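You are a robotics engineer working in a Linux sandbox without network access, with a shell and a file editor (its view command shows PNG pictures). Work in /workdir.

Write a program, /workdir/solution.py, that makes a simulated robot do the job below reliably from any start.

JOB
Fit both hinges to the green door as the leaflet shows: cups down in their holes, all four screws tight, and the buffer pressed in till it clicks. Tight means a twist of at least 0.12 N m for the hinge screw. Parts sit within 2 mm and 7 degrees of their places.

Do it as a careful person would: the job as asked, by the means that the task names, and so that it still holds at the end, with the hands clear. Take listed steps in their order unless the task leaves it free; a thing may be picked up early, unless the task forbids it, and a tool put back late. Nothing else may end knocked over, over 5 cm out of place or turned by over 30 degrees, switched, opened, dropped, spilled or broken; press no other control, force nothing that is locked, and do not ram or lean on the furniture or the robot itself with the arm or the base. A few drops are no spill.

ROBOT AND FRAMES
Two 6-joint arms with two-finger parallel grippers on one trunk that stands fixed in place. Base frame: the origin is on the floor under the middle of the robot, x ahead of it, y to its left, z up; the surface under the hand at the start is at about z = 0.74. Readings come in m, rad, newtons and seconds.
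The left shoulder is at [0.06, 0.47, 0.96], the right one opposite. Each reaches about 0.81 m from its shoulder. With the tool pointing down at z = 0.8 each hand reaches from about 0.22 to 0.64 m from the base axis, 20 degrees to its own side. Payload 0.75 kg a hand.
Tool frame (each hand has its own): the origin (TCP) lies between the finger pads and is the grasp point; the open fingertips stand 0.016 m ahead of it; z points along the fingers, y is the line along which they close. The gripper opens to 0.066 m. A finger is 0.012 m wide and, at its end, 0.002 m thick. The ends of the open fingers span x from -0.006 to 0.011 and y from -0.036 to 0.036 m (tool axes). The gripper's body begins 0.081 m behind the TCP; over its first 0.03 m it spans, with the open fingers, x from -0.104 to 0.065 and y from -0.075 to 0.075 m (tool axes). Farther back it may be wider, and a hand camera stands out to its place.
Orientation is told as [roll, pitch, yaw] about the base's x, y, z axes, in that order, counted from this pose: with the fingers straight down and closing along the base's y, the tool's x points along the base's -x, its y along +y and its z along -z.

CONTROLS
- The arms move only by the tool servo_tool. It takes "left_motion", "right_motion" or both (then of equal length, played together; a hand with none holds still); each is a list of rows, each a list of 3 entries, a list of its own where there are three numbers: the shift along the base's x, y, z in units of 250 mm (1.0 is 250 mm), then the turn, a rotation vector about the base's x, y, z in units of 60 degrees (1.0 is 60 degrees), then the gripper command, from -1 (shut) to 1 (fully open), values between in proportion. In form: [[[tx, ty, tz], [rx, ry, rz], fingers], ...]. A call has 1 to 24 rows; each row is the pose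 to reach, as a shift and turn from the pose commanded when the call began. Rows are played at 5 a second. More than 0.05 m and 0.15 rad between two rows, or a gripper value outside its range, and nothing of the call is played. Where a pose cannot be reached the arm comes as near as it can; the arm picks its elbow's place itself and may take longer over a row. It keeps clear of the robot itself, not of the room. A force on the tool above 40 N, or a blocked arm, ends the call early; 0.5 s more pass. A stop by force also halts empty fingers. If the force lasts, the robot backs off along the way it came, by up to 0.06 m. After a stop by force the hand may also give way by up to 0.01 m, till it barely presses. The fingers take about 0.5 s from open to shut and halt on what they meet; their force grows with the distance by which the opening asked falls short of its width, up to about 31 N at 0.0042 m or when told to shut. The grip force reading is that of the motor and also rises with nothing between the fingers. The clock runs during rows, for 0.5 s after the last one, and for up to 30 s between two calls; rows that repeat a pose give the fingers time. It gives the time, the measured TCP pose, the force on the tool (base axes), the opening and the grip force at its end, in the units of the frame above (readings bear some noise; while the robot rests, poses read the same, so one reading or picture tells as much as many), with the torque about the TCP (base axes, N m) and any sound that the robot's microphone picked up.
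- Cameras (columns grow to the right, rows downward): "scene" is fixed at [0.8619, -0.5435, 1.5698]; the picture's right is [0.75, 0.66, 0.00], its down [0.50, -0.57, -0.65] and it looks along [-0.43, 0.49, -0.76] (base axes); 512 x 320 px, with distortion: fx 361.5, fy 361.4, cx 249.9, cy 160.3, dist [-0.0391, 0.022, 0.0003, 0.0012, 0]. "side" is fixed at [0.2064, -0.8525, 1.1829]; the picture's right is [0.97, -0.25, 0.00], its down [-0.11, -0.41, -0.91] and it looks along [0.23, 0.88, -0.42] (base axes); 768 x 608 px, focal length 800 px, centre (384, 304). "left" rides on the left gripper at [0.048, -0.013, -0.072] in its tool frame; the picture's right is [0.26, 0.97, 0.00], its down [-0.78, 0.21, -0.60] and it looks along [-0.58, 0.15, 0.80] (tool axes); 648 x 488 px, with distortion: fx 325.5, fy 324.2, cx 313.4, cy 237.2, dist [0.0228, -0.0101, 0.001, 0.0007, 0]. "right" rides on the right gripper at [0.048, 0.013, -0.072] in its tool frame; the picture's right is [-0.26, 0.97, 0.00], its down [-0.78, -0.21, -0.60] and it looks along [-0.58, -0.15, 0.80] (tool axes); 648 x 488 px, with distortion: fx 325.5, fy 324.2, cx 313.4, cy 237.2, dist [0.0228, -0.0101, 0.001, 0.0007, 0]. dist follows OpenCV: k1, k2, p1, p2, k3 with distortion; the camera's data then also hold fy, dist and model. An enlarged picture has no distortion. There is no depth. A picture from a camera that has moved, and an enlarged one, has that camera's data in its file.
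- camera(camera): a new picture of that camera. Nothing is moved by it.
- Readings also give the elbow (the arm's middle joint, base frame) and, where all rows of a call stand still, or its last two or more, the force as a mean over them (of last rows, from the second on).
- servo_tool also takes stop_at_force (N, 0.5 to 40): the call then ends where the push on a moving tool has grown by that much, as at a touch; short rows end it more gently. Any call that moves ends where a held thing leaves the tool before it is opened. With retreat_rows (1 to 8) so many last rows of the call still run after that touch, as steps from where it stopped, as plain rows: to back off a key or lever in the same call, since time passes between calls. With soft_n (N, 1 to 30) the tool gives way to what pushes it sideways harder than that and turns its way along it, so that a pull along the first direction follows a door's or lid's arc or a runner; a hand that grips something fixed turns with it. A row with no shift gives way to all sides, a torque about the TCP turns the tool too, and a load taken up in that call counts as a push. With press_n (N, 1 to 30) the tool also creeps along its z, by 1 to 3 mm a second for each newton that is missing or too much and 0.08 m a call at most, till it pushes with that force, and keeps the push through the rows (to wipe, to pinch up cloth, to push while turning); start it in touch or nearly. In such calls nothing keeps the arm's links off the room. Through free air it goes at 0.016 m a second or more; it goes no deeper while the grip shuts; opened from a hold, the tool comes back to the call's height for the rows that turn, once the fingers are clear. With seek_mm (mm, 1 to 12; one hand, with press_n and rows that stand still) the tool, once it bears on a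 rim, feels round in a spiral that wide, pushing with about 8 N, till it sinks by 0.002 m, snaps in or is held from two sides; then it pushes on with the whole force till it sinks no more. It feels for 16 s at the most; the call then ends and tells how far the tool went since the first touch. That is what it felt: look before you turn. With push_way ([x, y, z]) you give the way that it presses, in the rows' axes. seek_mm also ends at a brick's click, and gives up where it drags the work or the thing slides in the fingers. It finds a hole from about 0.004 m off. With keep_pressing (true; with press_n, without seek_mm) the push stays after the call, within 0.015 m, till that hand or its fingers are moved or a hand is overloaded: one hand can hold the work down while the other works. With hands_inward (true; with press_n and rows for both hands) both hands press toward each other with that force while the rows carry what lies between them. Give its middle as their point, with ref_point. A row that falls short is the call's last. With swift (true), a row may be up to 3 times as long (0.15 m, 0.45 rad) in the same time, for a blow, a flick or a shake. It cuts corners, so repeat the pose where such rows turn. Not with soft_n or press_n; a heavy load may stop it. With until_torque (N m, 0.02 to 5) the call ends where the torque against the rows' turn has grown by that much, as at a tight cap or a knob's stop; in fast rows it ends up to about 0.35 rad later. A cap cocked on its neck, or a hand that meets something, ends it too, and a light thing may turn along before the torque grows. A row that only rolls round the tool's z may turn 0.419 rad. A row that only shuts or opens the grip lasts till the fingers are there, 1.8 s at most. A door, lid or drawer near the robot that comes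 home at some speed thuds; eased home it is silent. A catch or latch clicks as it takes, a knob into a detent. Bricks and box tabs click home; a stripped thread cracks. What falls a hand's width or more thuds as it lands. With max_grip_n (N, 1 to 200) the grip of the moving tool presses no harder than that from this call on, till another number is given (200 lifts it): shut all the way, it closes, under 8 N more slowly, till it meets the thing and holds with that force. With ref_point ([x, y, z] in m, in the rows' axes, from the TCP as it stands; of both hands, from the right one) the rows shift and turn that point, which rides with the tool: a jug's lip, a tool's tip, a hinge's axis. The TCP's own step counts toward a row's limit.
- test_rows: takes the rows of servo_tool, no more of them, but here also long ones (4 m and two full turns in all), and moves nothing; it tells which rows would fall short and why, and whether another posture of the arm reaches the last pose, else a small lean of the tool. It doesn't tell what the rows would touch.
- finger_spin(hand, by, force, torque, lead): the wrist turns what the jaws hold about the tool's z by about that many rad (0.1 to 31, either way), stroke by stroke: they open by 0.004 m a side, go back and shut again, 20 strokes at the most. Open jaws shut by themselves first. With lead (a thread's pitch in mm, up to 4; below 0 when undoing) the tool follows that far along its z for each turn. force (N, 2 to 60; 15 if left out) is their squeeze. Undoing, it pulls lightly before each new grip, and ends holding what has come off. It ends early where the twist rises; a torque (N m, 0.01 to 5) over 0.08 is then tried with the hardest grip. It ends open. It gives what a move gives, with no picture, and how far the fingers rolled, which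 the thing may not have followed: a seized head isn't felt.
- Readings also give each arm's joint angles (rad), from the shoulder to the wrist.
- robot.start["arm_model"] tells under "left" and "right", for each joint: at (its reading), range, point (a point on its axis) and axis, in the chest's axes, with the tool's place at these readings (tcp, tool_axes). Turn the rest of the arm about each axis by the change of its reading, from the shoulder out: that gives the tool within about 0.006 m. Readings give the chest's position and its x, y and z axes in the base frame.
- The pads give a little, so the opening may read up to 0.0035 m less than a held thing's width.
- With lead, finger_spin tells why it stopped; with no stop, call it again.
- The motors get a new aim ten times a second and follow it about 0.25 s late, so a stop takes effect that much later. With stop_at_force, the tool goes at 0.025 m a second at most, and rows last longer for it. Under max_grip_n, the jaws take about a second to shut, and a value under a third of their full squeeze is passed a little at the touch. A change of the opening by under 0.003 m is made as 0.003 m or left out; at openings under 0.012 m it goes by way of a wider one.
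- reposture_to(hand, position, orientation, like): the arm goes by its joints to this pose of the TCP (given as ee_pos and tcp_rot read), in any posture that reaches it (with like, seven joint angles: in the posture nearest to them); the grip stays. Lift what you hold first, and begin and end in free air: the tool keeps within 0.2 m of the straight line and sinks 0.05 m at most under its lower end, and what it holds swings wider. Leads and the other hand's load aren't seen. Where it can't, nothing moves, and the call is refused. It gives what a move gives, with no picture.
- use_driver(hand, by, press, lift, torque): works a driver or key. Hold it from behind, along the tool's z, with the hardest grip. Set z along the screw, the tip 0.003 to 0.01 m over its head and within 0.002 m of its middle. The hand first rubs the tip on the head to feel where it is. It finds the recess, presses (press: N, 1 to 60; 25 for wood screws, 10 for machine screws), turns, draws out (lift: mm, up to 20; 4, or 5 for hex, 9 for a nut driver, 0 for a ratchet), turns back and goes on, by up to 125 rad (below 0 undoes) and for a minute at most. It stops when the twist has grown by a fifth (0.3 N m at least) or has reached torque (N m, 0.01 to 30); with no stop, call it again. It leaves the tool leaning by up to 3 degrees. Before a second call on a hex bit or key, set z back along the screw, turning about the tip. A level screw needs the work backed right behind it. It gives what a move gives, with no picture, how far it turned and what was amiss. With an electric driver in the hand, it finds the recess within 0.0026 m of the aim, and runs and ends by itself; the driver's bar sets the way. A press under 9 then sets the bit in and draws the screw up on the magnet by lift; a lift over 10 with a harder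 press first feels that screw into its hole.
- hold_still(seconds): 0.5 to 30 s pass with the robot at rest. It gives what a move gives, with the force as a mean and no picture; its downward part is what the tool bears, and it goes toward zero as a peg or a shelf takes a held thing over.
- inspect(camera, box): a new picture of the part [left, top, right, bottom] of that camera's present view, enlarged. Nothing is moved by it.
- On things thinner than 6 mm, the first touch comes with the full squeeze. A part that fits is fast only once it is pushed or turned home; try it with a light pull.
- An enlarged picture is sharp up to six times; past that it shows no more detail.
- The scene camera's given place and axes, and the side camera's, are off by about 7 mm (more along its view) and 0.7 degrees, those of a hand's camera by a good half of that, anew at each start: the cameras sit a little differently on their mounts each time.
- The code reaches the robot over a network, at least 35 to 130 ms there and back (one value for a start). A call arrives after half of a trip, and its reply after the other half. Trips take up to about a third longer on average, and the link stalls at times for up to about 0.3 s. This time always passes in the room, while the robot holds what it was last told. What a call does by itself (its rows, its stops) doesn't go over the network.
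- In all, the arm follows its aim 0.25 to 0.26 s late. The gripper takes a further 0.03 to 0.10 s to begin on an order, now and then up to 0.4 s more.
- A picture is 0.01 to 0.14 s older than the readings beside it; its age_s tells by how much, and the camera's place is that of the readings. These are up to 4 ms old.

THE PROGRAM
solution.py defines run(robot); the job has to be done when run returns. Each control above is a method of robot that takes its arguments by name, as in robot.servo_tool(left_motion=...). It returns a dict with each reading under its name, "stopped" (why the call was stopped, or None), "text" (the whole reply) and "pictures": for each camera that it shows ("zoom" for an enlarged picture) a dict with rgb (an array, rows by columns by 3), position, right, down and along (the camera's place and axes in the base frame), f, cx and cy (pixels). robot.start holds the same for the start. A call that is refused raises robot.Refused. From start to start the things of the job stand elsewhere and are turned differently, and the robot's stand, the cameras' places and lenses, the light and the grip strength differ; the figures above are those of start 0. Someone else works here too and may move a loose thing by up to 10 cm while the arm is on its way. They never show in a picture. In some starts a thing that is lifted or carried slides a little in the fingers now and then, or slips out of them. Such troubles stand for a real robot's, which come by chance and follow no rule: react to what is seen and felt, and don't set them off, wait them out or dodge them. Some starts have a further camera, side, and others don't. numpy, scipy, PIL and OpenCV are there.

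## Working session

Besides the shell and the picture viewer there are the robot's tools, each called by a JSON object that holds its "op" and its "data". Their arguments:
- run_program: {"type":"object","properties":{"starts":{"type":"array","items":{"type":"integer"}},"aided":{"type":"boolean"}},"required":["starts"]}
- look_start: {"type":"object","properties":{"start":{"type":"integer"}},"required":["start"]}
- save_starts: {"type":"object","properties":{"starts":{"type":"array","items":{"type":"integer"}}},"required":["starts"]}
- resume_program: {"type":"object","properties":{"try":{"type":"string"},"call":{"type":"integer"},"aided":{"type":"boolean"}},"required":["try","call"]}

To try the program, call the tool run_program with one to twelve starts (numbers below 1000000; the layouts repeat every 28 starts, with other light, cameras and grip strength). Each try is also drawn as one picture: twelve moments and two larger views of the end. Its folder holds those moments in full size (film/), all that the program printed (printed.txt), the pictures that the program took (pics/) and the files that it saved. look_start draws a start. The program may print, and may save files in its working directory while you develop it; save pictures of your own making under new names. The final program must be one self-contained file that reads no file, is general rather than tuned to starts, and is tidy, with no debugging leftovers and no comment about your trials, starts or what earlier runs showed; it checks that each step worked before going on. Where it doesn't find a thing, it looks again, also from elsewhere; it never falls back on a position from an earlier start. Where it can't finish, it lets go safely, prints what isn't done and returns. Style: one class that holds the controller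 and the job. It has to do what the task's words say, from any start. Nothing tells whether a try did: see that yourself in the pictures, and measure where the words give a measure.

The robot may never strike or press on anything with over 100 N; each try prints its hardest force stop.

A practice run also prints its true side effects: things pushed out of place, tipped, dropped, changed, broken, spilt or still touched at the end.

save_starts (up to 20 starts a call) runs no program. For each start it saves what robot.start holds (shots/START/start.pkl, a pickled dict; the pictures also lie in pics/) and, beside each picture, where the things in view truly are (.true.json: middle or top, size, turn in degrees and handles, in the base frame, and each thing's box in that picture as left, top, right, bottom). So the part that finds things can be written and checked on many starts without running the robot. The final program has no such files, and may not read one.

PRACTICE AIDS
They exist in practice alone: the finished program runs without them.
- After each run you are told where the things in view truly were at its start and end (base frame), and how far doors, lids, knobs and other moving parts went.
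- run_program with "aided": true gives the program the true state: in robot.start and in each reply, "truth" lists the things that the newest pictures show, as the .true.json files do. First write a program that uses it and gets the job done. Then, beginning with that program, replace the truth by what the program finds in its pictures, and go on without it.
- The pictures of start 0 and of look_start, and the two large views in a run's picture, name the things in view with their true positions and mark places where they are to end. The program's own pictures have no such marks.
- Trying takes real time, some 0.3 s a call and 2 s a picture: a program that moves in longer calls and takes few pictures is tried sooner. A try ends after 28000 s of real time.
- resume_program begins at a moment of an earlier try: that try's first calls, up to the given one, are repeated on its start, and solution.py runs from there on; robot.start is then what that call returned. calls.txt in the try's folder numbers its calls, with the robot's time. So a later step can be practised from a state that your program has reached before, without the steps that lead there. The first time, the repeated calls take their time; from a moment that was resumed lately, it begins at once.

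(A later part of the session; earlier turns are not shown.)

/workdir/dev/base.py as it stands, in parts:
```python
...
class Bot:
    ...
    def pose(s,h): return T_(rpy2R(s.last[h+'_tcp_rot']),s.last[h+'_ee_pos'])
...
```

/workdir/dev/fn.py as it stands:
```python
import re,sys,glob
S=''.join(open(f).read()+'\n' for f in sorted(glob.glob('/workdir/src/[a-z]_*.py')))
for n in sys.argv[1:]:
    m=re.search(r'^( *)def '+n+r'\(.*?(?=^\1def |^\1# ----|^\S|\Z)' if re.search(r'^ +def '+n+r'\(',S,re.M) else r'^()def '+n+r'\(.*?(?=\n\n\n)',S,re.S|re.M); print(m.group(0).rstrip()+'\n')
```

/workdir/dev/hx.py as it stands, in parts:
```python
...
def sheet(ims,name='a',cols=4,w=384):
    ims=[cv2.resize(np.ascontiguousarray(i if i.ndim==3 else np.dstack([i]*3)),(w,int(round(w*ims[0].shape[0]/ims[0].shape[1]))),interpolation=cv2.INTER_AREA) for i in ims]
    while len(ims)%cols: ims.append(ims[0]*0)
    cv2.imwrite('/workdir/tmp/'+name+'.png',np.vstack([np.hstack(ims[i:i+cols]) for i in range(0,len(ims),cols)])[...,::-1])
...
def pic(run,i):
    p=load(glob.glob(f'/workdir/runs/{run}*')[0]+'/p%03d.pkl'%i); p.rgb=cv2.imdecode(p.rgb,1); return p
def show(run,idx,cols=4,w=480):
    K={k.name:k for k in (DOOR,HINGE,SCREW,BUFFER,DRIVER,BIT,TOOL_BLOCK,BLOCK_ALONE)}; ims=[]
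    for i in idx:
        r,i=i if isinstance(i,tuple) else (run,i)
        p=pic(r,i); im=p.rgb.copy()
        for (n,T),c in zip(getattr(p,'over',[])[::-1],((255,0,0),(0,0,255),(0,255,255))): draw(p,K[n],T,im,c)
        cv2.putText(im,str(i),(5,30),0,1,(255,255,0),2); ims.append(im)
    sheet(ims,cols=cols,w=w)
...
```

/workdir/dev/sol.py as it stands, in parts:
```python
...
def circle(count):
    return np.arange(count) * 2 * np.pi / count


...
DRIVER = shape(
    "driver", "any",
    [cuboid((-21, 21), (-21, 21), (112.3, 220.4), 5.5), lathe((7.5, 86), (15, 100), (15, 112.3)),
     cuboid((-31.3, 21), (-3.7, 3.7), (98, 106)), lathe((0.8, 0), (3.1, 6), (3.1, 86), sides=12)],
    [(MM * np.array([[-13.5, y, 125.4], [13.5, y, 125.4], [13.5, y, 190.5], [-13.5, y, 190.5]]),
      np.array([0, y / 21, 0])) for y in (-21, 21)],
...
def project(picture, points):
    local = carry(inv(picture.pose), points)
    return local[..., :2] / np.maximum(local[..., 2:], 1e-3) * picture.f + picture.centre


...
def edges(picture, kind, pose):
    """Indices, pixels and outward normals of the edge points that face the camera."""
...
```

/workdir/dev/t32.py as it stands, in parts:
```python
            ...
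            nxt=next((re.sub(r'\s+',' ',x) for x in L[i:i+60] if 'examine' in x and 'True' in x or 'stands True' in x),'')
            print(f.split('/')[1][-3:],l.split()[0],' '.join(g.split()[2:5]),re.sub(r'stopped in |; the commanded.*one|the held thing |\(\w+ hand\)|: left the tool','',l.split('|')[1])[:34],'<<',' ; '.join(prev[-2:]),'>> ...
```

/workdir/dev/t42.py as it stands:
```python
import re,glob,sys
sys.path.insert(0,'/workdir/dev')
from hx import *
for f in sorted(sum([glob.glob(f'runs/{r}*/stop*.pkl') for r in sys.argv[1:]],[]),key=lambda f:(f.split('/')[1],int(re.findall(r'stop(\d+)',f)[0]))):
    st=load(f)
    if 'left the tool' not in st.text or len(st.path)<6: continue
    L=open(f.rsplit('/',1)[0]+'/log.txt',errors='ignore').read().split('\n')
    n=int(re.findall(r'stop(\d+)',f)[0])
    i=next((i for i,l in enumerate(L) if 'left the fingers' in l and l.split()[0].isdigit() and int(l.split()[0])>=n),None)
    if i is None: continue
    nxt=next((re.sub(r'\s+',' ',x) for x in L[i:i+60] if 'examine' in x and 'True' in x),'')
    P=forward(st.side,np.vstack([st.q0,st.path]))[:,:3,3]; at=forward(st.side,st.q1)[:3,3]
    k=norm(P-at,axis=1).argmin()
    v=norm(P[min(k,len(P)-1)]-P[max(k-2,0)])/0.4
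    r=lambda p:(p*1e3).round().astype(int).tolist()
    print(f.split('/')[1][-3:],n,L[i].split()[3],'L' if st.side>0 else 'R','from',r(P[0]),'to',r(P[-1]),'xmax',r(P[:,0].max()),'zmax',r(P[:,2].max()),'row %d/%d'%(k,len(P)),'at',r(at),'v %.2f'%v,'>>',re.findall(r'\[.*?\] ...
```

{"op": "run_program", "data": {"starts": [1021,1023,316,328,314,310], "aided": true}}

```text
start 1021: the program ran to its end; ended at 1493 s after 652 calls; force stops 0; side effects: none; picture: runs/069_start1021/film.png
truly, at the start (base frame, m): concealed hinge middle [0.628, 0.43, 0.783], turned 177.0 degrees; concealed hinge middle [0.382, 0.347, 0.763], turned 64.0 degrees; hinge screw middle [0.587, -0.363, 0.744], turned -77.0 degrees; hinge screw middle [0.344, -0.066, 0.744], turned 97.0 degrees; hinge screw middle [0.324, -0.154, 0.744], turned -135.0 degrees; hinge screw middle [0.562, -0.257, 0.744], turned -42.0 degrees; door buffer middle [0.516, -0.365, 0.748], turned 103.0 degrees; screw block middle [0.445, -0.3, 0.749], turned -90.0 degrees; wall unit door middle [0.505, 0.0, 0.749], turned -90.0 degrees; electric cross screwdriver middle [0.724, -0.257, 0.899], turned -52.0 degrees; hinge block middle [0.552, 0.303, 0.749], turned -97.0 degrees; way bar (green end pushed in: it drives in; red: o middle [0.72, -0.26, 0.848], slid to 0.005 (shut -0.005, open 0.005)
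truly, at the end (base frame, m): concealed hinge middle [0.614, 0.112, 0.789], turned -90.0 degrees; concealed hinge middle [0.611, -0.118, 0.789], turned -90.0 degrees; hinge screw middle [0.599, -0.094, 0.755], turned -3.0 degrees; hinge screw middle [0.601, 0.088, 0.755], turned 60.0 degrees; hinge screw middle [0.602, 0.136, 0.755], turned 27.0 degrees; hinge screw middle [0.598, -0.142, 0.755], turned 83.0 degrees; door buffer middle [0.397, -0.001, 0.758], turned -59.0 degrees; screw block middle [0.445, -0.3, 0.749], turned -90.0 degrees
truly, parts that move: way bar (green end pushed in: it drives in; red: o slides from -5 (shut) to 5 (open) mm: 5 at the start, 5 to 5 on the way, 5 at the end; electric cross screwdriver shaft turns from 0 (shut) to 360 (open) degrees: -0 at the start, -7826 to 1 on the way, -7826 at the end

start 1023: the program ran to its end; ended at 1709 s after 741 calls; force stops 0; side effects: none; picture: runs/069_start1023/film.png
truly, at the start (base frame, m): concealed hinge middle [0.375, 0.263, 0.763], turned 132.0 degrees; concealed hinge middle [0.605, 0.477, 0.783], turned 133.0 degrees; hinge screw middle [0.429, -0.433, 0.744], turned -141.0 degrees; hinge screw middle [0.349, -0.343, 0.744], turned -140.0 degrees; hinge screw middle [0.336, -0.288, 0.744], turned -59.0 degrees; hinge screw middle [0.449, -0.339, 0.744], turned 101.0 degrees; door buffer middle [0.482, -0.364, 0.748], turned 104.0 degrees; screw block middle [0.445, -0.25, 0.749], turned -90.0 degrees; wall unit door middle [0.505, 0.05, 0.749], turned -90.0 degrees; electric cross screwdriver middle [0.709, -0.263, 0.899], turned -75.0 degrees; way bar (green end pushed in: it drives in; red: o middle [0.704, -0.264, 0.848], slid to 0.005 (shut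 -0.005, open 0.005)
truly, at the end (base frame, m): concealed hinge middle [0.613, -0.07, 0.789], turned -91.0 degrees; concealed hinge middle [0.618, 0.159, 0.789], turned -91.0 degrees; hinge screw middle [0.601, -0.046, 0.755], turned 84.0 degrees; hinge screw middle [0.606, 0.184, 0.755], turned -11.0 degrees; hinge screw middle [0.6, -0.094, 0.755], turned 69.0 degrees; hinge screw middle [0.605, 0.136, 0.755], turned 131.0 degrees; door buffer middle [0.4, 0.05, 0.758], turned -51.0 degrees; screw block middle [0.445, -0.25, 0.749], turned -90.0 degrees; hinge block middle [0.519, 0.371, 0.749], turned -65.0 degrees
truly, parts that move: way bar (green end pushed in: it drives in; red: o slides from -5 (shut) to 5 (open) mm: 5 at the start, 5 to 5 on the way, 5 at the end; electric cross screwdriver shaft turns from 0 (shut) to 360 (open) degrees: -0 at the start, -7773.1 to 0.2 on the way, -7773.1 at the end

start 316: the program ran to its end; ended at 1960 s after 851 calls; force stops 0; side effects: none; picture: runs/069_start316/film.png
truly, at the start (base frame, m): concealed hinge middle [0.474, 0.224, 0.783], turned 53.0 degrees; concealed hinge middle [0.647, 0.386, 0.783], turned -152.0 degrees; hinge screw middle [0.448, -0.109, 0.744], turned -135.0 degrees; hinge screw middle [0.494, -0.429, 0.744], turned -166.0 degrees; hinge screw middle [0.425, -0.01, 0.744], turned -173.0 degrees; hinge screw middle [0.581, -0.467, 0.744], turned -34.0 degrees; door buffer middle [0.633, -0.388, 0.748], turned 48.0 degrees; screw block middle [0.545, -0.35, 0.749], turned -90.0 degrees; wall unit door middle [0.605, -0.05, 0.749], turned -90.0 degrees; electric cross screwdriver middle [0.774, -0.353, 0.899], turned -106.0 degrees; way bar (green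 end pushed in: it drives in; red: o middle [0.769, -0.352, 0.848], slid to 0.005 (shut -0.005, open 0.005); cross screwdriver middle [0.752, -0.434, 0.841], turned -106.0 degrees
truly, at the end (base frame, m): concealed hinge middle [0.702, -0.149, 0.789], turned -88.0 degrees; concealed hinge middle [0.69, 0.082, 0.789], turned -86.0 degrees; hinge screw middle [0.691, -0.173, 0.755], turned 100.0 degrees; hinge screw middle [0.677, 0.104, 0.755], turned -76.0 degrees; hinge screw middle [0.679, 0.056, 0.755], turned 87.0 degrees; hinge screw middle [0.689, -0.125, 0.755], turned -124.0 degrees; door buffer middle [0.481, -0.045, 0.758], turned 80.0 degrees; screw block middle [0.545, -0.35, 0.749], turned -90.0 degrees
truly, parts that move: way bar (green end pushed in: it drives in; red: o slides from -5 (shut) to 5 (open) mm: 5 at the start, 5 to 5 on the way, 5 at the end; electric cross screwdriver shaft turns from 0 (shut) to 360 (open) degrees: -0 at the start, -8112.4 to 0.6 on the way, -8112.1 at the end

start 328: the program ran to its end; ended at 1778 s after 815 calls; force stops 0; side effects: none; picture: runs/069_start328/film.png
truly, at the start (base frame, m): concealed hinge middle [0.397, 0.18, 0.789], turned -94.0 degrees; concealed hinge middle [0.414, 0.33, 0.783], turned 93.0 degrees; hinge screw middle [0.344, -0.247, 0.744], turned -159.0 degrees; hinge screw middle [0.487, -0.56, 0.744], turned 161.0 degrees; hinge screw middle [0.605, -0.425, 0.744], turned -85.0 degrees; hinge screw middle [0.581, -0.387, 0.744], turned -64.0 degrees; door buffer middle [0.526, -0.411, 0.748], turned -6.0 degrees; screw block middle [0.445, -0.4, 0.749], turned -90.0 degrees; hinge block middle [0.444, 0.177, 0.749], turned -94.0 degrees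; wall unit door middle [0.505, -0.1, 0.749], turned -90.0 degrees; electric cross screwdriver middle [0.708, -0.381, 0.899], turned -88.0 degrees; way bar (green end pushed in: it drives in; red: o middle [0.704, -0.382, 0.848], slid to 0.005 (shut -0.005, open 0.005); cross screwdriver middle [0.712, -0.465, 0.841], turned -88.0 degrees; electric cross screwdriver shaft middle [0.709, -0.381, 0.795], turned to -0.0 degrees (shut 0.0, open 360.0)
truly, at the end (base frame, m): concealed hinge middle [0.595, -0.192, 0.789], turned -90.0 degrees; concealed hinge middle [0.597, 0.037, 0.789], turned -92.0 degrees; hinge screw middle [0.585, 0.014, 0.755], turned 59.0 degrees; hinge screw middle [0.583, -0.168, 0.755], turned 62.0 degrees; hinge screw middle [0.585, 0.062, 0.755], turned -6.0 degrees; hinge screw middle [0.583, -0.216, 0.755], turned -126.0 degrees; door buffer middle [0.381, -0.076, 0.758], turned 160.0 degrees; screw block middle [0.442, -0.4, 0.749], turned -91.0 degrees
truly, parts that move: way bar (green end pushed in: it drives in; red: o slides from -5 (shut) to 5 (open) mm: 5 at the start, 5 to 5 on the way, 5 at the end; electric cross screwdriver shaft turns from 0 (shut) to 360 (open) degrees: -0 at the start, -7872 to 0.4 on the way, -7871.8 at the end

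start 314: the program ran to its end; ended at 1539 s after 671 calls; force stops 0; side effects: none; picture: runs/069_start314/film.png
truly, at the start (base frame, m): concealed hinge middle [0.468, 0.26, 0.786], turned -94.0 degrees; concealed hinge middle [0.624, 0.382, 0.763], turned -35.0 degrees; hinge screw middle [0.337, -0.115, 0.744], turned -61.0 degrees; hinge screw middle [0.346, -0.353, 0.744], turned 119.0 degrees; hinge screw middle [0.666, -0.303, 0.744], turned -62.0 degrees; hinge screw middle [0.414, -0.284, 0.744], turned -88.0 degrees; door buffer middle [0.341, -0.427, 0.748], turned -60.0 degrees; electric cross screwdriver middle [0.571, -0.39, 0.899], turned -82.0 degrees; way bar (green end pushed in: it drives in; red: o middle [0.566, -0.39, 0.848], slid to 0.005 (shut -0.005, open 0.005); cross screwdriver middle [0.583, -0.472, 0.841], turned -82.0 degrees; screw block middle [0.445, -0.35, 0.749], turned -90.0 degrees; electric cross screwdriver shaft middle [0.572, -0.389, 0.795], turned to -0.0 degrees (shut 0.0, open 360.0); tool block middle [0.578, -0.432, 0.775], turned -82.0 degrees; wall unit door middle [0.505, -0.05, 0.749], turned -90.0 degrees
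truly, at the end (base frame, m): concealed hinge middle [0.616, -0.164, 0.789], turned -89.0 degrees; concealed hinge middle [0.615, 0.066, 0.789], turned -92.0 degrees; hinge screw middle [0.603, 0.041, 0.755], turned 19.0 degrees; hinge screw middle [0.604, -0.141, 0.755], turned 80.0 degrees; hinge screw middle [0.604, -0.189, 0.755], turned 91.0 degrees; hinge screw middle [0.603, 0.089, 0.755], turned 13.0 degrees; door buffer middle [0.401, -0.051, 0.758], turned -177.0 degrees; electric cross screwdriver middle [0.569, -0.39, 0.899], turned -73.0 degrees; screw block middle [0.445, -0.35, 0.749], turned -90.0 degrees; way bar (green end pushed in: it drives in; red: o middle [0.565, -0.391, 0.848], slid to 0.005 (shut -0.005, open 0.005); cross screwdriver middle [0.583, -0.472, 0.841], turned -82.0 degrees; electric cross screwdriver shaft middle [0.571, -0.389, 0.795], turned to -14274.9 degrees (shut 0.0, open 360.0); tool block middle [0.577, -0.431, 0.775], turned -82.0 degrees
truly, parts that move: way bar (green end pushed in: it drives in; red: o slides from -5 (shut) to 5 (open) mm: 5 at the start, 5 to 5 on the way, 5 at the end; electric cross screwdriver shaft turns from 0 (shut) to 360 (open) degrees: -0 at the start, -14274.9 to -0 on the way, -14274.9 at the end

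start 310: the program ran to its end; ended at 1422 s after 655 calls; force stops 0; side effects: none; picture: runs/069_start310/film.png
truly, at the start (base frame, m): concealed hinge middle [0.453, 0.541, 0.783], turned -102.0 degrees; concealed hinge middle [0.668, 0.38, 0.783], turned 52.0 degrees; hinge screw middle [0.357, -0.119, 0.744], turned 70.0 degrees; hinge screw middle [0.35, 0.055, 0.744], turned -74.0 degrees; hinge screw middle [0.418, -0.283, 0.744], turned -140.0 degrees; hinge screw middle [0.351, -0.198, 0.744], turned 66.0 degrees; door buffer middle [0.465, -0.297, 0.748], turned -140.0 degrees; screw block middle [0.445, -0.2, 0.749], turned -90.0 degrees; electric cross screwdriver middle [0.625, -0.215, 0.899], turned -95.0 degrees; way bar (green end pushed in: it drives in; red: o middle [0.62, -0.214, 0.848], slid to 0.005 (shut -0.005, open 0.005); cross screwdriver middle [0.618, -0.298, 0.841], turned -95.0 degrees; electric cross screwdriver shaft middle [0.626, -0.215, 0.795], turned to -0.0 degrees (shut 0.0, open 360.0); wall unit door middle [0.505, 0.1, 0.749], turned -90.0 degrees; tool block middle [0.622, -0.257, 0.775], turned -95.0 degrees; hinge block middle [0.515, 0.41, 0.749], turned -90.0 degrees
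truly, at the end (base frame, m): concealed hinge middle [0.594, 0.182, 0.789], turned -93.0 degrees; concealed hinge middle [0.581, -0.048, 0.789], turned -92.0 degrees; hinge screw middle [0.567, -0.071, 0.755], turned 87.0 degrees; hinge screw middle [0.58, 0.159, 0.755], turned 51.0 degrees; hinge screw middle [0.57, -0.023, 0.755], turned 102.0 degrees; hinge screw middle [0.582, 0.207, 0.755], turned 22.0 degrees; door buffer middle [0.372, 0.079, 0.758], turned -142.0 degrees; hinge block middle [0.515, 0.41, 0.749], turned -90.0 degrees
truly, parts that move: way bar (green end pushed in: it drives in; red: o slides from -5 (shut) to 5 (open) mm: 5 at the start, 5 to 5 on the way, 5 at the end; electric cross screwdriver shaft turns from 0 (shut) to 360 (open) degrees: -0 at the start, -8013.5 to -0 on the way, -8013.5 at the end
```

```bash
cd /workdir; cp dev/sol.py solution.py; cp dev/sol.py versions/v2.py; for r in runs/069*; do echo "== $r $(grep -c ' grip ' $r/log.txt) grips, $(grep -c 'set down' $r/log.txt) set-downs"; grep -E "FAIL|END|SHORT" $r/log.txt | sed 's/  */ /g; s/stopped in //; s/; the commanded.*one//' | cut -c1-150; done; python dev/t42.py 069
```

```text
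== runs/069_start1021 17 grips, 7 set-downs
205 FAIL the screw left the fingers | ('row 5 (left hand): the held thing left the tool', 0.0, 0.0656)
366 FAIL the screw left the fingers | ('row 10 (right hand): the held thing left the tool', 0.0659, 0.0)
408 FAIL the screw does not find its hole | 
END [] 652 calls real 1975 1492.7 cpu 233 rss 594
== runs/069_start1023 23 grips, 9 set-downs
 85 FAIL the hinge left the fingers | ('row 5 (left hand): the held thing left the tool', 0.0, 0.066)
126 FAIL the hinge left the fingers | ('row 19 (right hand): the held thing left the tool', 0.066, 0.0)
276 FAIL the screw left the fingers | ('row 3 (right hand): the held thing left the tool', 0.066, 0.0)
278 SHORT ["right hand out of reach, approached as far as the arm can: row 10 (row 10: the arm can't take that pose from this posture; short by 0.017 
396 FAIL the screw does not find its hole | 
432 FAIL the screw does not find its hole | 
665 FAIL the driver left the fingers | ('row 16 (left hand): the held thing left the tool', 0.0, 0.0658)
END [] 741 calls real 2311 1709.2 cpu 335 rss 595
== runs/069_start310 16 grips, 8 set-downs
179 SHORT ["right hand out of reach, approached as far as the arm can: row 16 (row 16: the arm can't take that pose from this posture; short by 0.017 
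END [] 655 calls real 1858 1422.1 cpu 200 rss 575
== runs/069_start314 17 grips, 4 set-downs
405 SHORT ["right hand out of reach, approached as far as the arm can: row 16 (row 16: the arm can't take that pose from this posture; short by 0.003 
422 FAIL the screw has not gone down | 
478 FAIL the screw has not gone down | 
535 FAIL the screw has not gone down | 
END [] 671 calls real 2126 1538.7 cpu 223 rss 583
== runs/069_start316 21 grips, 10 set-downs
261 SHORT ["left hand out of reach, approached as far as the arm can: row 18 (row 18: the arm can't take that pose from this posture; short by 0.007 m
378 FAIL the screw left the fingers | ('row 11 (right hand): the held thing left the tool', 0.0657, 0.0)
481 FAIL the screw does not find its hole | 
613 FAIL the driver left the fingers | ('row 20 (right hand): the held thing left the tool', 0.0661, 0.0)
654 FAIL the screw has not gone down | 
END [] 851 calls real 2522 1959.8 cpu 251 rss 594
== runs/069_start328 21 grips, 9 set-downs
173 FAIL the cup does not find its hole | 
218 FAIL the hinge left the fingers | ('row 6 (left hand): the held thing left the tool', 0.0, 0.0661)
393 FAIL the screw left the fingers | (None, 0.0661, 0.0032)
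729 FAIL no grip brings the buffer to its place | 
END [] 815 calls real 2488 1778.3 cpu 303 rss 576
021 205 screw L from [400, -57, 791] to [590, 112, 811] xmax 590 zmax 827 row 20/37 at [489, 5, 804] v 0.03 >> ['[498. 7. 761.]']
021 366 screw R from [574, -360, 775] to [602, -99, 807] xmax 602 zmax 815 row 8/40 at [551, -246, 801] v 0.08 >> ['[ 564. -253. 743.]']
023 85 hinge L from [403, 287, 817] to [446, 122, 841] xmax 476 zmax 859 row 4/19 at [445, 258, 851] v 0.07 >> ['[420. 234. 775.]']
023 126 hinge R from [399, 73, 799] to [502, -67, 856] xmax 509 zmax 879 row 27/29 at [505, -68, 862] v 0.04 >> ['[540. -45. 775.]']
023 665 driver L from [613, 191, 990] to [415, -14, 817] xmax 613 zmax 995 row 14/33 at [483, 43, 967] v 0.06 >> ['[481. 36. 791.]']
316 378 screw R from [489, -432, 780] to [485, -28, 801] xmax 571 zmax 820 row 10/33 at [548, -329, 810] v 0.09 >> ['[ 550. -324. 761.]']
316 613 driver R from [612, 58, 982] to [487, -85, 815] xmax 612 zmax 982 row 17/49 at [544, 41, 899] v 0.05 >> ['[615. 150. 791.]']
328 218 hinge L from [400, 324, 843] to [505, 34, 854] xmax 505 zmax 889 row 3/34 at [434, 312, 861] v 0.06 >> ['[330. 270. 757.]']
```

```bash
cd /workdir; cat dev/part.sh; dev/part.sh 069_start314 400 580 | grep -v " door \|   dab" | cut -c1-135 | head -120
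```

```text
#!/bin/bash
# part.sh RUN FROM TO : compact log
awk -v a=$2 -v b=$3 '$1>=a && $1<=b' runs/$1*/log.txt | cut -c1-200 | sed 's/  */ /g; s/ deep / d/; s/\[ /[/g; s/ \]/]/g' | awk '/ dab | bear | shove /{printf "%s", $0; next}{print}' | cut -c1-${4:-360}
400 bear 30 sank 3.4 [0.4 -0. -15.5] F [1.5, 0.9, 10.5] 0.63401 bear 30 sank 0.1 [0.5 0.1 -15.6] F [-0.4, 0.1, 14.1] 0.31 heard: click4
404 STEP tighten screw 3 drive t=983 real=1245
405 SHORT ["right hand out of reach, approached as far as the arm can: row 16 (row 16: the arm can't take that pose from this posture; 
406 take_aim False
408 hold True 0.00 w 41.6 [-2.3 1.5 0.2] [-0.5 0.7 -2.5] pic 94
410 dab [0.9 -0.2 -4.2] d0 411 dab [-1.1 -0.4 1.1] d0 412 aim True bit 0.00 screw 0.68 [-1.5 -1.4 19.1] pic 95
413 dab [-0.1 0.6 0.3] d0 414 aim True bit 0.00 screw 0.68 [0. 0.5 9.2] pic 96
415 dab [-0. -0. -3.1] d0.003 416 bear 14 sank 3.3 [-1.1 0. -6.5] F [4.4, 3.8, 4.7] -0.03417 bear 18 sank -0.1 [-0.5 -0.6 -6.4] F [-0.2
422 FAIL the screw has not gone down | 
423 STEP see whether a screw is in its hole look_again t=1021 real=1317
427 hold True 0.00 w 41.6 [-2.5 6.2 0.3] [-8.8 0.8 1.1] pic 97
429 hold True 0.00 w 41.6 [-2.6 7.8 0.5] [-12. 0.9 2.3] pic 98
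431 dab [-2.1 1.7 -2.6] d0 432 dab [-0.9 0.9 -1.2] d0 433 dab [0.1 -0.6 -9.2] d0.008 439 refine driver True 0.00 moved 3 axis 1 spin 3 
441 stands True 0.68 ([0.603, 0.041, 0.766], 0) pic 101
441 STEP tighten screw 3 drive t=1062 real=1377
441 grip driver right fine z [-0. -0.97 -0.26] x [-0. -0.3 1.] q [0.6 0.9 1.2 -1.2 1.7 -1.]
443 refine driver False 0.00 moved 0 axis 0 spin -0 pic 102
446 driver 0.00 block 0.00 driver d=[-7.1 -2.4 0.2] axis 0.6 yaw 1.8 (tilt 1) block turn -11.2 pic 103
446 grip driver right fine z [-0. -0.97 -0.26] x [-0. -0.3 1.] q [0.6 0.8 1.2 -1.2 1.7 -1.]
448 refine driver True 0.00 moved 6 axis 0 spin -4 pic 104
450 dab [-0.2 0.7 -1.2] d0 451 dab [-0.4 0.6 0.4] d0 452 dab [0.1 -0.1 0.1] d0 453 shut w 41.9
454 shove [-0.5 -0.2 -0.3 1.2 -2.8 -0.2]455 shove [-0.3 0.1 0.3 -0.7 1.2 -0.7]456 shove [-0.2 -0.2 -0. 1.4 0.3 1.4]457 shove [-0. -0.1 
464 hold True 0.00 w 41.9 [-2.9 -1.4 0.] [-0. -0.3 -1.4] pic 106
466 dab [-0.3 0.1 -2.6] d0 467 dab [1.1 -0.4 0.3] d0 468 aim True bit 0.00 screw 0.68 [1.5 0.7 18.6] pic 107
469 dab [-1.6 -0.1 -0.8] d0 470 dab [1. -0.2 1.6] d0 471 aim True bit 0.00 screw 0.68 [1.4 -0.2 10.9] pic 108
472 dab [-0.5 -0.3 -3.3] d0.003 473 bear 14 sank 6.7 [-1.3 -1.3 -10.] F [1.9, 1.0, 4.0] 0.02474 bear 18 sank 0.6 [3.3 -4.3 -10.7] F [0.
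478 FAIL the screw has not gone down | 
479 STEP see whether a screw is in its hole look_again t=1138 real=1469
482 hold True 0.00 w 41.6 [-1.6 3.4 -0.1] [2.9 0.1 -3.4] pic 109
484 hold True 0.00 w 41.6 [-1.9 3.8 0.1] [3.1 0.3 -3.7] pic 110
486 dab [-2.3 2.2 -3.2] d0 487 dab [-0.6 -0.1 -0.3] d0 488 dab [0.1 -0.7 -4.6] d0.008 489 dab [-0.1 -0.1 -8.4] d0.008 495 refine driver
498 stands True 0.68 ([0.603, 0.041, 0.766], 0) pic 113
498 STEP tighten screw 3 drive t=1180 real=1524
498 grip driver right fine z [-0. -0.97 -0.26] x [-0. -0.3 1.] q [0.6 0.9 1.2 -1.2 1.7 -1.]
501 refine driver True 0.00 moved 1 axis 1 spin -4 pic 114
503 dab [-0.9 0.3 -0.1] d0 504 dab [0.3 0.3 1.1] d0 505 dab [0.6 -0. -0.7] d0 506 shut w 41.6
507 shove [-0.5 0.1 -1.9 0.6 4.3 0.2]508 shove [-0.3 -0.1 -1.9 1.2 5.1 0.8]509 shove [-0.2 -0.2 -1.2 3.1 1.7 -0.3]510 shove [-0.5 -0.2 
517 hold True 0.00 w 41.6 [-1.4 -1.2 -0.] [0.1 0.1 -0.] pic 116
519 dab [0.2 -0.3 -1.5] d0 520 dab [-0.1 -0.1 -0.8] d0 521 aim True bit 0.00 screw 0.68 [0.4 1.4 17.3] pic 117
522 dab [0.1 1.1 -0.1] d0 523 dab [-1.8 0.2 -1.5] d0 524 aim True bit 0.00 screw 0.68 [-2.3 -0.6 7.6] pic 118
525 dab [2.4 -0.4 2.1] d0.003 526 dab [1.2 -1.6 0.5] d0.003 527 dab [-1.8 -0.3 0.7] d0 528 aim True bit 0.00 screw 0.68 [-1.8 -0.4 9.1]
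529 dab [-0.6 0.5 -4.] d0.003 530 bear 14 sank 4.4 [1.9 -3. -8.4] F [2.9, 0.9, 4.2] 0.03531 bear 18 sank 2.3 [4.6 -6.4 -10.7] F [2.4, -
535 FAIL the screw has not gone down | 
536 STEP see whether a screw is in its hole look_again t=1258 real=1629
539 hold True 0.00 w 41.6 [-1.6 3.5 -0.1] [1.2 0.4 -1.2] pic 120
541 hold True 0.00 w 41.6 [-2. 3.8 0.1] [0.8 0.6 -1.1] pic 121
543 dab [-2.5 2. -3.5] d0 544 dab [-1. -0.1 -1.5] d0 545 dab [-0. 0.7 -3.7] d0.008 546 dab [0. -0.2 -7.7] d0.008 552 refine driver True
554 stands True 0.68 ([0.603, 0.041, 0.766], 0) pic 124
554 STEP tighten screw 3 drive t=1299 real=1684
554 grip driver right fine z [-0. -0.97 -0.26] x [-0. -0.3 1.] q [0.6 0.8 1.3 -1.2 1.6 -0.9]
556 refine driver False 0.00 moved 0 axis 0 spin -0 pic 125
559 driver 0.00 block 0.00 driver d=[-5.9 -4.7 -2.] axis 1.6 yaw -0.4 (tilt 2) block turn -13.9 pic 126
559 grip driver right fine z [-0. -0.97 -0.26] x [-0. -0.3 1.] q [0.6 0.8 1.3 -1.2 1.6 -0.9]
561 refine driver True 0.00 moved 1 axis 0 spin -4 pic 127
563 dab [-0.9 0.4 -1.4] d0 564 dab [-0.1 0.2 -0.1] d0 565 dab [-0.1 -0.2 -1.2] d0 566 shut w 41.6
567 shove [-0.7 -0.2 -1. 0. -2.9 -5.]568 shove [-0.7 0.1 -0.4 -1.8 1.3 -2.1]569 shove [-0.6 -0.1 0.2 -0.7 0.1 -2.6]570 shove [-0.5 0.3 
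577 hold True 0.00 w 41.6 [-1.2 -1.1 0.1] [0.5 0.1 0.3] pic 129
579 dab [-0.4 0. -0.9] d0 580 dab [-0.3 -0.6 -0.8] d0 
```

```bash
cd /workdir; awk '$1>=408 && $1<=422 || $1>=472 && $1<=478 || $1>=529 && $1<=535 || $1>=579 && $1<=596' runs/069_start314/log.txt | grep -v " door " | sed 's/  */ /g' | cut -c1-120; awk '$1>=640 && $1<=654' runs/069_start316/log.txt | grep -v " door " | sed 's/  */ /g' | cut -c1-120
```

```text
408 hold True 0.00 w 41.6 [-2.3 1.5 0.2] [-0.5 0.7 -2.5] pic 94
410 dab [ 0.9 -0.2 -4.2] deep 0 
411 dab [-1.1 -0.4 1.1] deep 0 
412 aim True bit 0.00 screw 0.68 [-1.5 -1.4 19.1] pic 95
413 dab [-0.1 0.6 0.3] deep 0 
414 aim True bit 0.00 screw 0.68 [0. 0.5 9.2] pic 96
415 dab [-0. -0. -3.1] deep 0.003 
416 bear 14 sank 3.3 [-1.1 0. -6.5] F [4.4, 3.8, 4.7] -0.03
417 bear 18 sank -0.1 [-0.5 -0.6 -6.4] F [-0.2, -0.1, 7.3] -0.03
418 bear 22 sank 0.4 [ 1.5 -1.5 -6.7] F [2.5, 2.7, 9.0] 0.05
419 bear 26 sank 2.0 [ 5.3 -8. -8.8] F [-0.2, -1.5, 13.4] -0.03
420 bear 0 sank -0.7 [ 6.1 -7.4 0.7] F [1.2, -1.2, -3.6] -0.04
421 pull -20 [ 3.8 8.8 29.9 27.2 -30.5 5.5] F [-1.0, 0.7, -5.2] [-0.01, 0.01, -0.06]
422 FAIL the screw has not gone down | 
472 dab [-0.5 -0.3 -3.3] deep 0.003 
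473 bear 14 sank 6.7 [ -1.3 -1.3 -10. ] F [1.9, 1.0, 4.0] 0.02
474 bear 18 sank 0.6 [ 3.3 -4.3 -10.7] F [0.5, 0.3, 7.6] 0.04
475 bear 22 sank 1.9 [ 6.4 -8.5 -12.5] F [1.2, -1.0, 10.2] -0.04
476 bear 0 sank -0.7 [ 4.9 -7. -1. ] F [-0.2, -1.2, -3.5] 0.09
477 pull -20 [ 5.3 9.7 27.6 34.6 -32.3 7.6] F [1.6, 1.5, -5.6] [0.01, -0.03, -0.07]
478 FAIL the screw has not gone down | 
529 dab [-0.6 0.5 -4. ] deep 0.003 
530 bear 14 sank 4.4 [ 1.9 -3. -8.4] F [2.9, 0.9, 4.2] 0.03
531 bear 18 sank 2.3 [ 4.6 -6.4 -10.7] F [2.4, -0.4, 6.6] -0.07
532 bear 22 sank 0.1 [ 9.7 -11.6 -10.8] F [-0.3, -2.7, 10.7] -0.04
533 bear 0 sank -0.5 [ 5. -6.3 0.5] F [0.9, -0.2, -3.2] 0.03
534 pull -20 [ 4.8 9.9 29. 31.3 -31.8 8.6] F [1.0, 2.4, -5.3] [-0.09, 0.0, 0.0]
535 FAIL the screw has not gone down | 
579 dab [-0.4 0. -0.9] deep 0 
580 dab [-0.3 -0.6 -0.8] deep 0 
581 aim True bit 0.00 screw 0.68 [ 0.3 1. 17.2] pic 130
582 dab [-0.1 0.2 -1.5] deep 0 
583 dab [-0.6 0.5 0. ] deep 0 
584 aim True bit 0.00 screw 0.68 [-0.3 0.6 8.9] pic 131
585 dab [0.4 1.2 0.9] deep 0.003 
586 bear 14 sank 1.6 [ 0. 0.1 -0.7] F [3.5, 4.0, 3.0] 0.02
587 bear 18 sank 1.7 [-0.6 -0.5 -2.4] F [1.5, 1.2, 5.4] -0.02
588 bear 22 sank 2.8 [-0.9 -1.1 -5.2] F [1.4, 1.2, 7.5] 0.06
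589 bear 26 sank 4.6 [-1.7 -2.1 -9.8] F [1.2, 1.1, 10.2] -0.03
590 bear 30 sank 1.7 [ -1. -0.8 -11.5] F [-0.3, 0.0, 15.5] 0.27 heard: click
591 bear 0 sank -0.5 [-1.4 -1.3 -0.5] F [-1.1, -2.7, -3.7] 0.2
592 pull -20 [ 4.7 8.8 28.8 29.1 -31.9 7.4] F [0.8, 1.0, -6.7] [-0.04, 0.01, -0.06]
593 STEP tighten screw 4 drive t=1377 real=1826
595 hold True 0.00 w 41.6 [-1.2 0.4 -0.1] [-1.3 0.4 0.4] pic 132
641 dab [-1.8 0.5 -4.4] deep 0 
642 dab [-0.1 -0.3 1. ] deep 0 
643 aim True bit 0.54 screw 0.87 [ 1.8 0.6 19.3] pic 136
644 dab [ 1.3 -0.3 0.5] deep 0 
645 dab [-0.1 0.7 -1.5] deep 0 
646 aim True bit 0.54 screw 0.87 [0.2 0.8 7.7] pic 137
647 dab [-0.5 -2.8 -0.9] deep 0.003 
648 dab [-0.2 -0.2 -0.8] deep 0.003 
649 bear 14 sank 1.0 [ 1.9 4.8 -1.8] F [3.8, -1.0, 2.5] 0.05
650 bear 18 sank 1.9 [-1.7 1. -3.7] F [-2.1, 1.5, 6.3] -0.01
651 bear 22 sank 12.2 [ -3. 8.9 -16. ] F [1.6, -0.5, 4.2] 0.04
652 bear 0 sank -2.5 [-0.5 7.6 -2.3] F [-6.6, 6.7, -1.3] -0.04
653 pull -20 [ 9.1 -4. 26.5 -25.1 -39.2 5.1] F [0.5, 0.9, -5.5] [-0.01, 0.06, -0.09]
654 FAIL the screw has not gone down | 
```

```bash
cd /workdir; python - <<'EOF'
import sys; sys.path.insert(0,'dev')
from hx import *
show('069_start314',[95,96,107,108,119,101],cols=3,w=430)
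EOF
```

```text
(no output)
```

View /workdir/tmp/a.png

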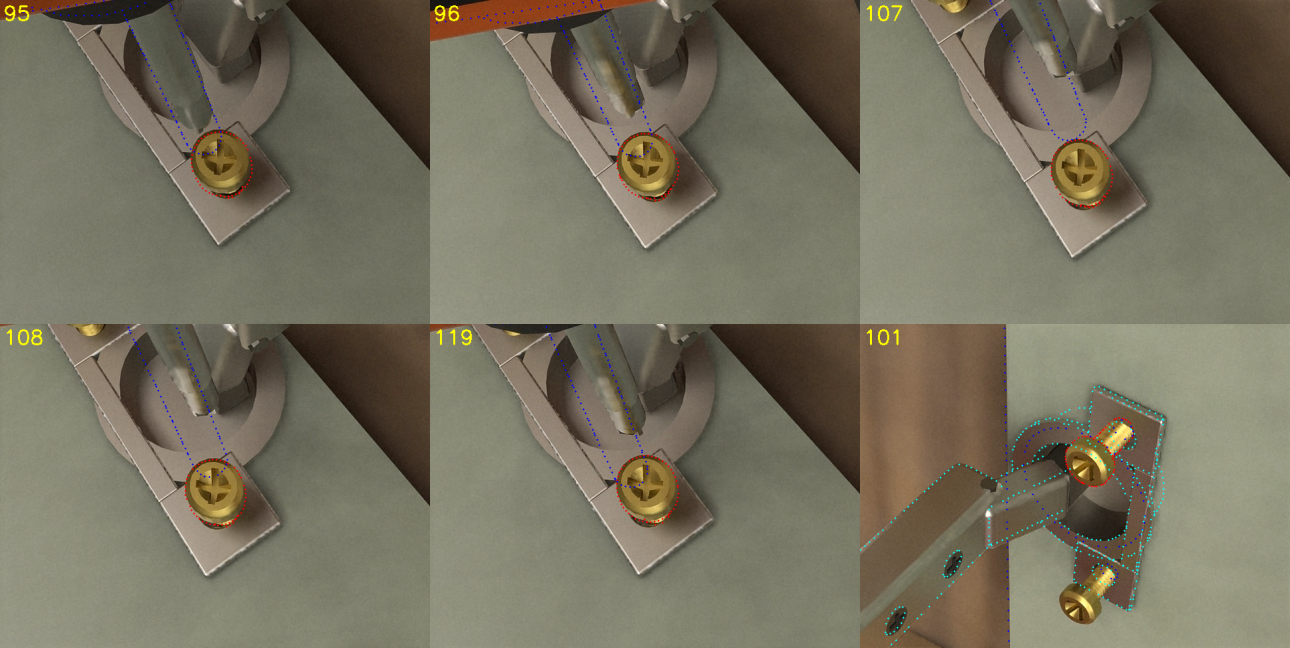

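```bash
cd /workdir; python dev/fn.py track sweep | head -90; python - <<'EOF'
import sys; sys.path.insert(0,'dev')
from hx import *
show('069_start314',[94,106,116,129,130,131],cols=3,w=430)
EOF
```

```text
def track(picture, kind, pose, doubt, windows=(3, 2, 1, 0.6), about=None, others=()):
    """Pull a pose onto the picture's edges, which are sought within ever narrower windows (mm).

    doubt holds the prior spread of turn and shift in the frame about.  Returns the pose, the
    share of the edges that is in sight, the share of those that fit (score), their number and
    the information matrix of the fit.
    """
    about = shift(carry(pose, kind.middle)) if about is None else about
    inner, x, prior = inv(about) @ pose, np.zeros(6), np.diag(np.asarray(doubt, float) ** -2)
    screens = [planes for other in others for planes in solids(*other)]
    for window in windows:
        index, pixels, normals = edges(picture, kind, about @ twist(x) @ inner)
        shown = len(index) and (sample(unhindered(picture), pixels) > 0.99) & ~hidden(
            skin(kind, about @ twist(x) @ inner, index), picture.pose[:3, 3], screens)
        if np.sum(shown) < 12:
            return Record(pose=pose, score=0, share=0, count=0, information=0 * prior, evenness=0)
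        dots = np.median(scale(picture, carry(pose, kind.points[index])))
        reach = max(window * MM * dots, 2)
        steps = np.arange(-np.ceil(reach) - 1, np.ceil(reach) + 2)
        probes = pixels[:, None] + steps[:, None] * normals[:, None]
        strength = contrast(kind.look, *(sample(d, probes) for d in slopes(picture, kind.look)),
                            normals[:, :1, None], normals[:, 1:, None])
        middle = strength[:, 1:-1]
        peaks = ((middle >= strength[:, :-2]) & (middle > strength[:, 2:]) & (middle > 0.016)
                 & (sample(unhindered(picture), probes[:, 1:-1]) > 0.99))
        merit = peaks * middle ** 0.5 * np.exp(-0.7 * (steps[1:-1] / reach) ** 2)
        found = np.flatnonzero(shown & peaks.any(1))
        best = merit[found].argmax(1)
        a, b, c = (strength[found, best + k] for k in range(3))
        targets = pixels[found] + normals[found] * (steps[best + 1] + 0.5 * (a - c) / (a - 2 * b + c))[:, None]

        def misses(x):
            points = carry(about @ twist(x) @ inner, kind.points[index[found]])
            return ((project(picture, points) - targets) * normals[found]).sum(1)

        for tightness in (0.8, 0.5, 0.35):
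            miss = misses(x)
            jac = np.array([(misses(x + 1e-6 * d) - miss) / 1e-6 for d in np.eye(6)]).T
            weights = (1 + (miss / (reach * tightness)) ** 2) ** -2 / (2.0 + (0.7 * MM * dots) ** 2)
            information = jac.T @ (jac * weights[:, None])
            x = x - np.linalg.solve(information + prior, jac.T @ (weights * miss) + prior @ x)
    fitting, weights = found[abs(misses(x)) < max(0.3 * MM * dots, 0.9)], kind.weights[index]
    return Record(pose=about @ twist(x) @ inner, count=len(fitting), information=information,
                  score=weights[fitting].sum() / max(weights[shown].sum(), 20), share=shown.mean(),
                  evenness=evenness(normals, fitting, kind.points[index, 2] > 0.016))

def sweep(picture, kind, poses, reach, keep=4):
    """Slide each pose on its level to where its edges fit best, and return the best few."""
    dots = scale(picture, carry(poses[0], kind.middle))
    factor = min(1, 130 / kind.size / dots, 1 / (0.3 * MM * dots))
    small = Record(rgb=cv2.resize(picture.rgb, None, fx=factor, fy=factor, interpolation=cv2.INTER_AREA),
                   f=picture.f * factor, centre=(picture.centre + 0.5) * factor - 0.5, pose=picture.pose, cache={})
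    rows, columns = small.rgb.shape[:2]
    shown, pad, maps = cv2.resize(unhindered(picture), (columns, rows)) > 0.99, int(reach * dots * factor) + 1, []
    for angle in circle(16):
        edge = contrast(kind.look, *slopes(small, kind.look), np.cos(angle), np.sin(angle)) * shown
        edge = cv2.dilate(np.minimum(edge / 0.06, 1).astype(np.float32), np.ones((3, 3)))
        maps.append(np.pad(edge - 0.7 * cv2.blur(edge, (15, 15)), pad))
    results = []
    for pose in poses:
        index, pixels, normals = (part[::len(part) // 180 + 1] for part in edges(small, kind, pose))
        angles = np.round(np.arctan2(normals[:, 1], normals[:, 0]) * 8 / np.pi).astype(int) % 16
        groups = np.zeros(len(index), int)
        if kind is HINGE:                                 # its arm and its cup both have to fit, along and across
            along = np.diff(project(small, carry(pose, [[0, 0, 0], [0, 0, 0.07]])), axis=0)[0]
            groups = 2 * (kind.points[index, 2] > 0.016) + (abs(normals @ along) > 0.7 * norm(along))
        counts, votes = np.bincount(groups, minlength=1), np.zeros((4, 2 * pad + 1, 2 * pad + 1), np.float32)
        for (x, y), angle, group in zip(np.round(pixels).astype(int).tolist(), angles, groups):
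            if 0 <= x < columns and 0 <= y < rows:
                votes[group] += maps[angle][y:y + 2 * pad + 1, x:x + 2 * pad + 1]
        shares = np.sqrt(np.maximum(votes[:len(counts)] / (counts[:, None, None] + 1), 0))
        _, best, _, at = cv2.minMaxLoc(np.average(shares, 0, np.sqrt(counts) + 1e-9))
        middle = carry(pose, kind.middle)
        moved = on_level(small, project(small, middle) + at - pad, middle[2])
        results.append((best, shift(moved - middle) @ pose))
    return [pose for _, pose in sorted(results, key=lambda result: -result[0])[:keep]]
```

View /workdir/tmp/a.png

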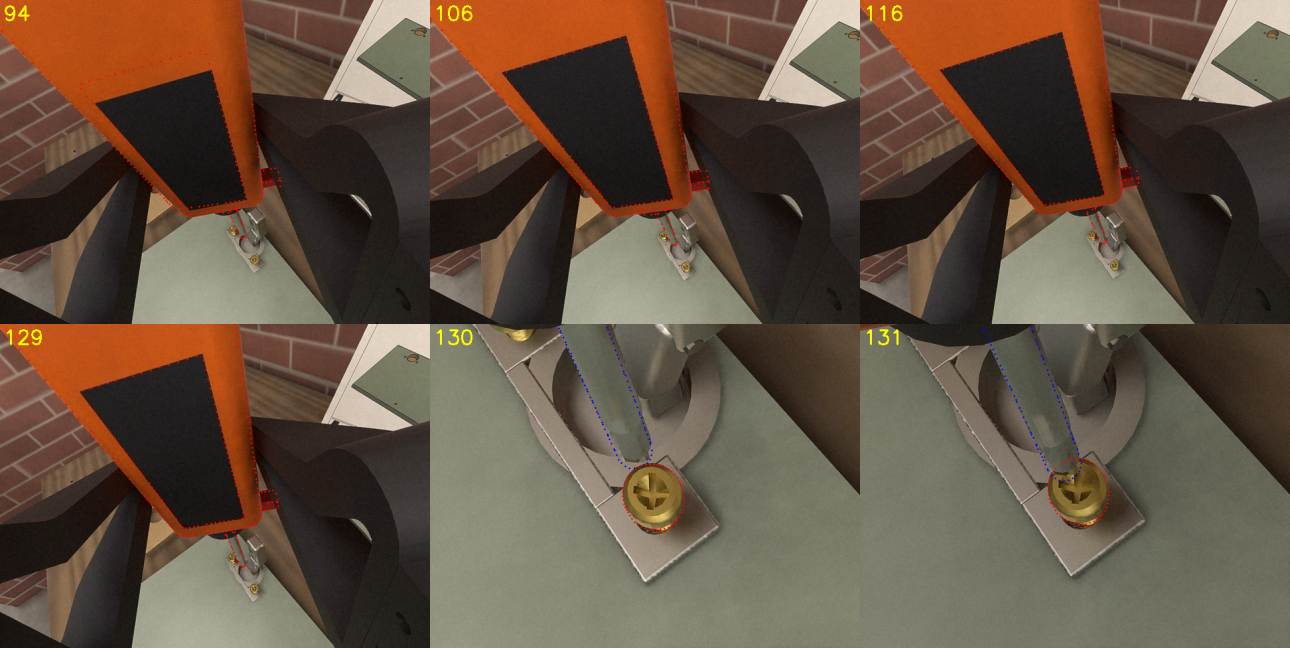

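```bash
cd /workdir; python - <<'EOF'
import sys; sys.path.insert(0,'dev')
from hx import *
ims=[]
for i in (106,116,129):
    p=pic('069_start314',i); n,T=p.over[-1]; im=p.rgb.copy(); u=project(p,T[:3,3]).round().astype(int)
    k=4; x0,y0=u[0]-70,u[1]-80
    c=cv2.resize(im[y0:y0+120,x0:x0+130],None,fx=k,fy=k,interpolation=cv2.INTER_CUBIC)
    for q in edges(p,DRIVER,T)[1]:
        cv2.circle(c,tuple((((q-[x0,y0])+.5)*k).round().astype(int).tolist()),1,(255,0,0),-1)
    ims.append(c); print(i,p.rgb.shape,T[:3,3].round(3),T[:3,2].round(3))
for i in (107,108,131):
    p=pic('069_start314',i); ims.append(cv2.resize(p.rgb,(520,480))); print(i,p.over[0][1][:3,3].round(3),p.over[0][1][:3,2].round(3),p.pose[:3,3].round(3),[ (t['name'],t['centre'],t.get('tilt'),t.get('pivot')) for t in p.truth if 'driver' in t['name']])
sheet(ims,cols=3,w=430)
EOF
```

```text
106 (488, 648, 3) [0.6  0.04 0.86] [-0.01  0.    1.  ]
116 (488, 648, 3) [0.6  0.04 0.86] [-0.   -0.01  1.  ]
129 (488, 648, 3) [0.6  0.04 0.86] [-0. -0.  1.]
107 [0.6  0.04 0.79] [-0.  0.  1.] [ 0.59 -0.03  1.  ] [('electric cross screwdriver', [0.604, 0.04, 0.941], 5, None), ('electric cross screwdriver shaft', [0.608, 0.048, 0.837], None, [0.61, 0.052, 0.789])]
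108 [0.6  0.04 0.78] [-0.01  0.    1.  ] [ 0.59 -0.03  0.99] [('electric cross screwdriver', [0.603, 0.039, 0.933], 5, None), ('electric cross screwdriver shaft', [0.608, 0.047, 0.83], None, [0.61, 0.051, 0.781])]
131 [0.6  0.04 0.78] [ 0. -0.  1.] [ 0.58 -0.03  0.99] [('electric cross screwdriver', [0.602, 0.04, 0.934], 1, None), ('electric cross screwdriver shaft', [0.603, 0.042, 0.83], None, [0.603, 0.042, 0.781])]
```

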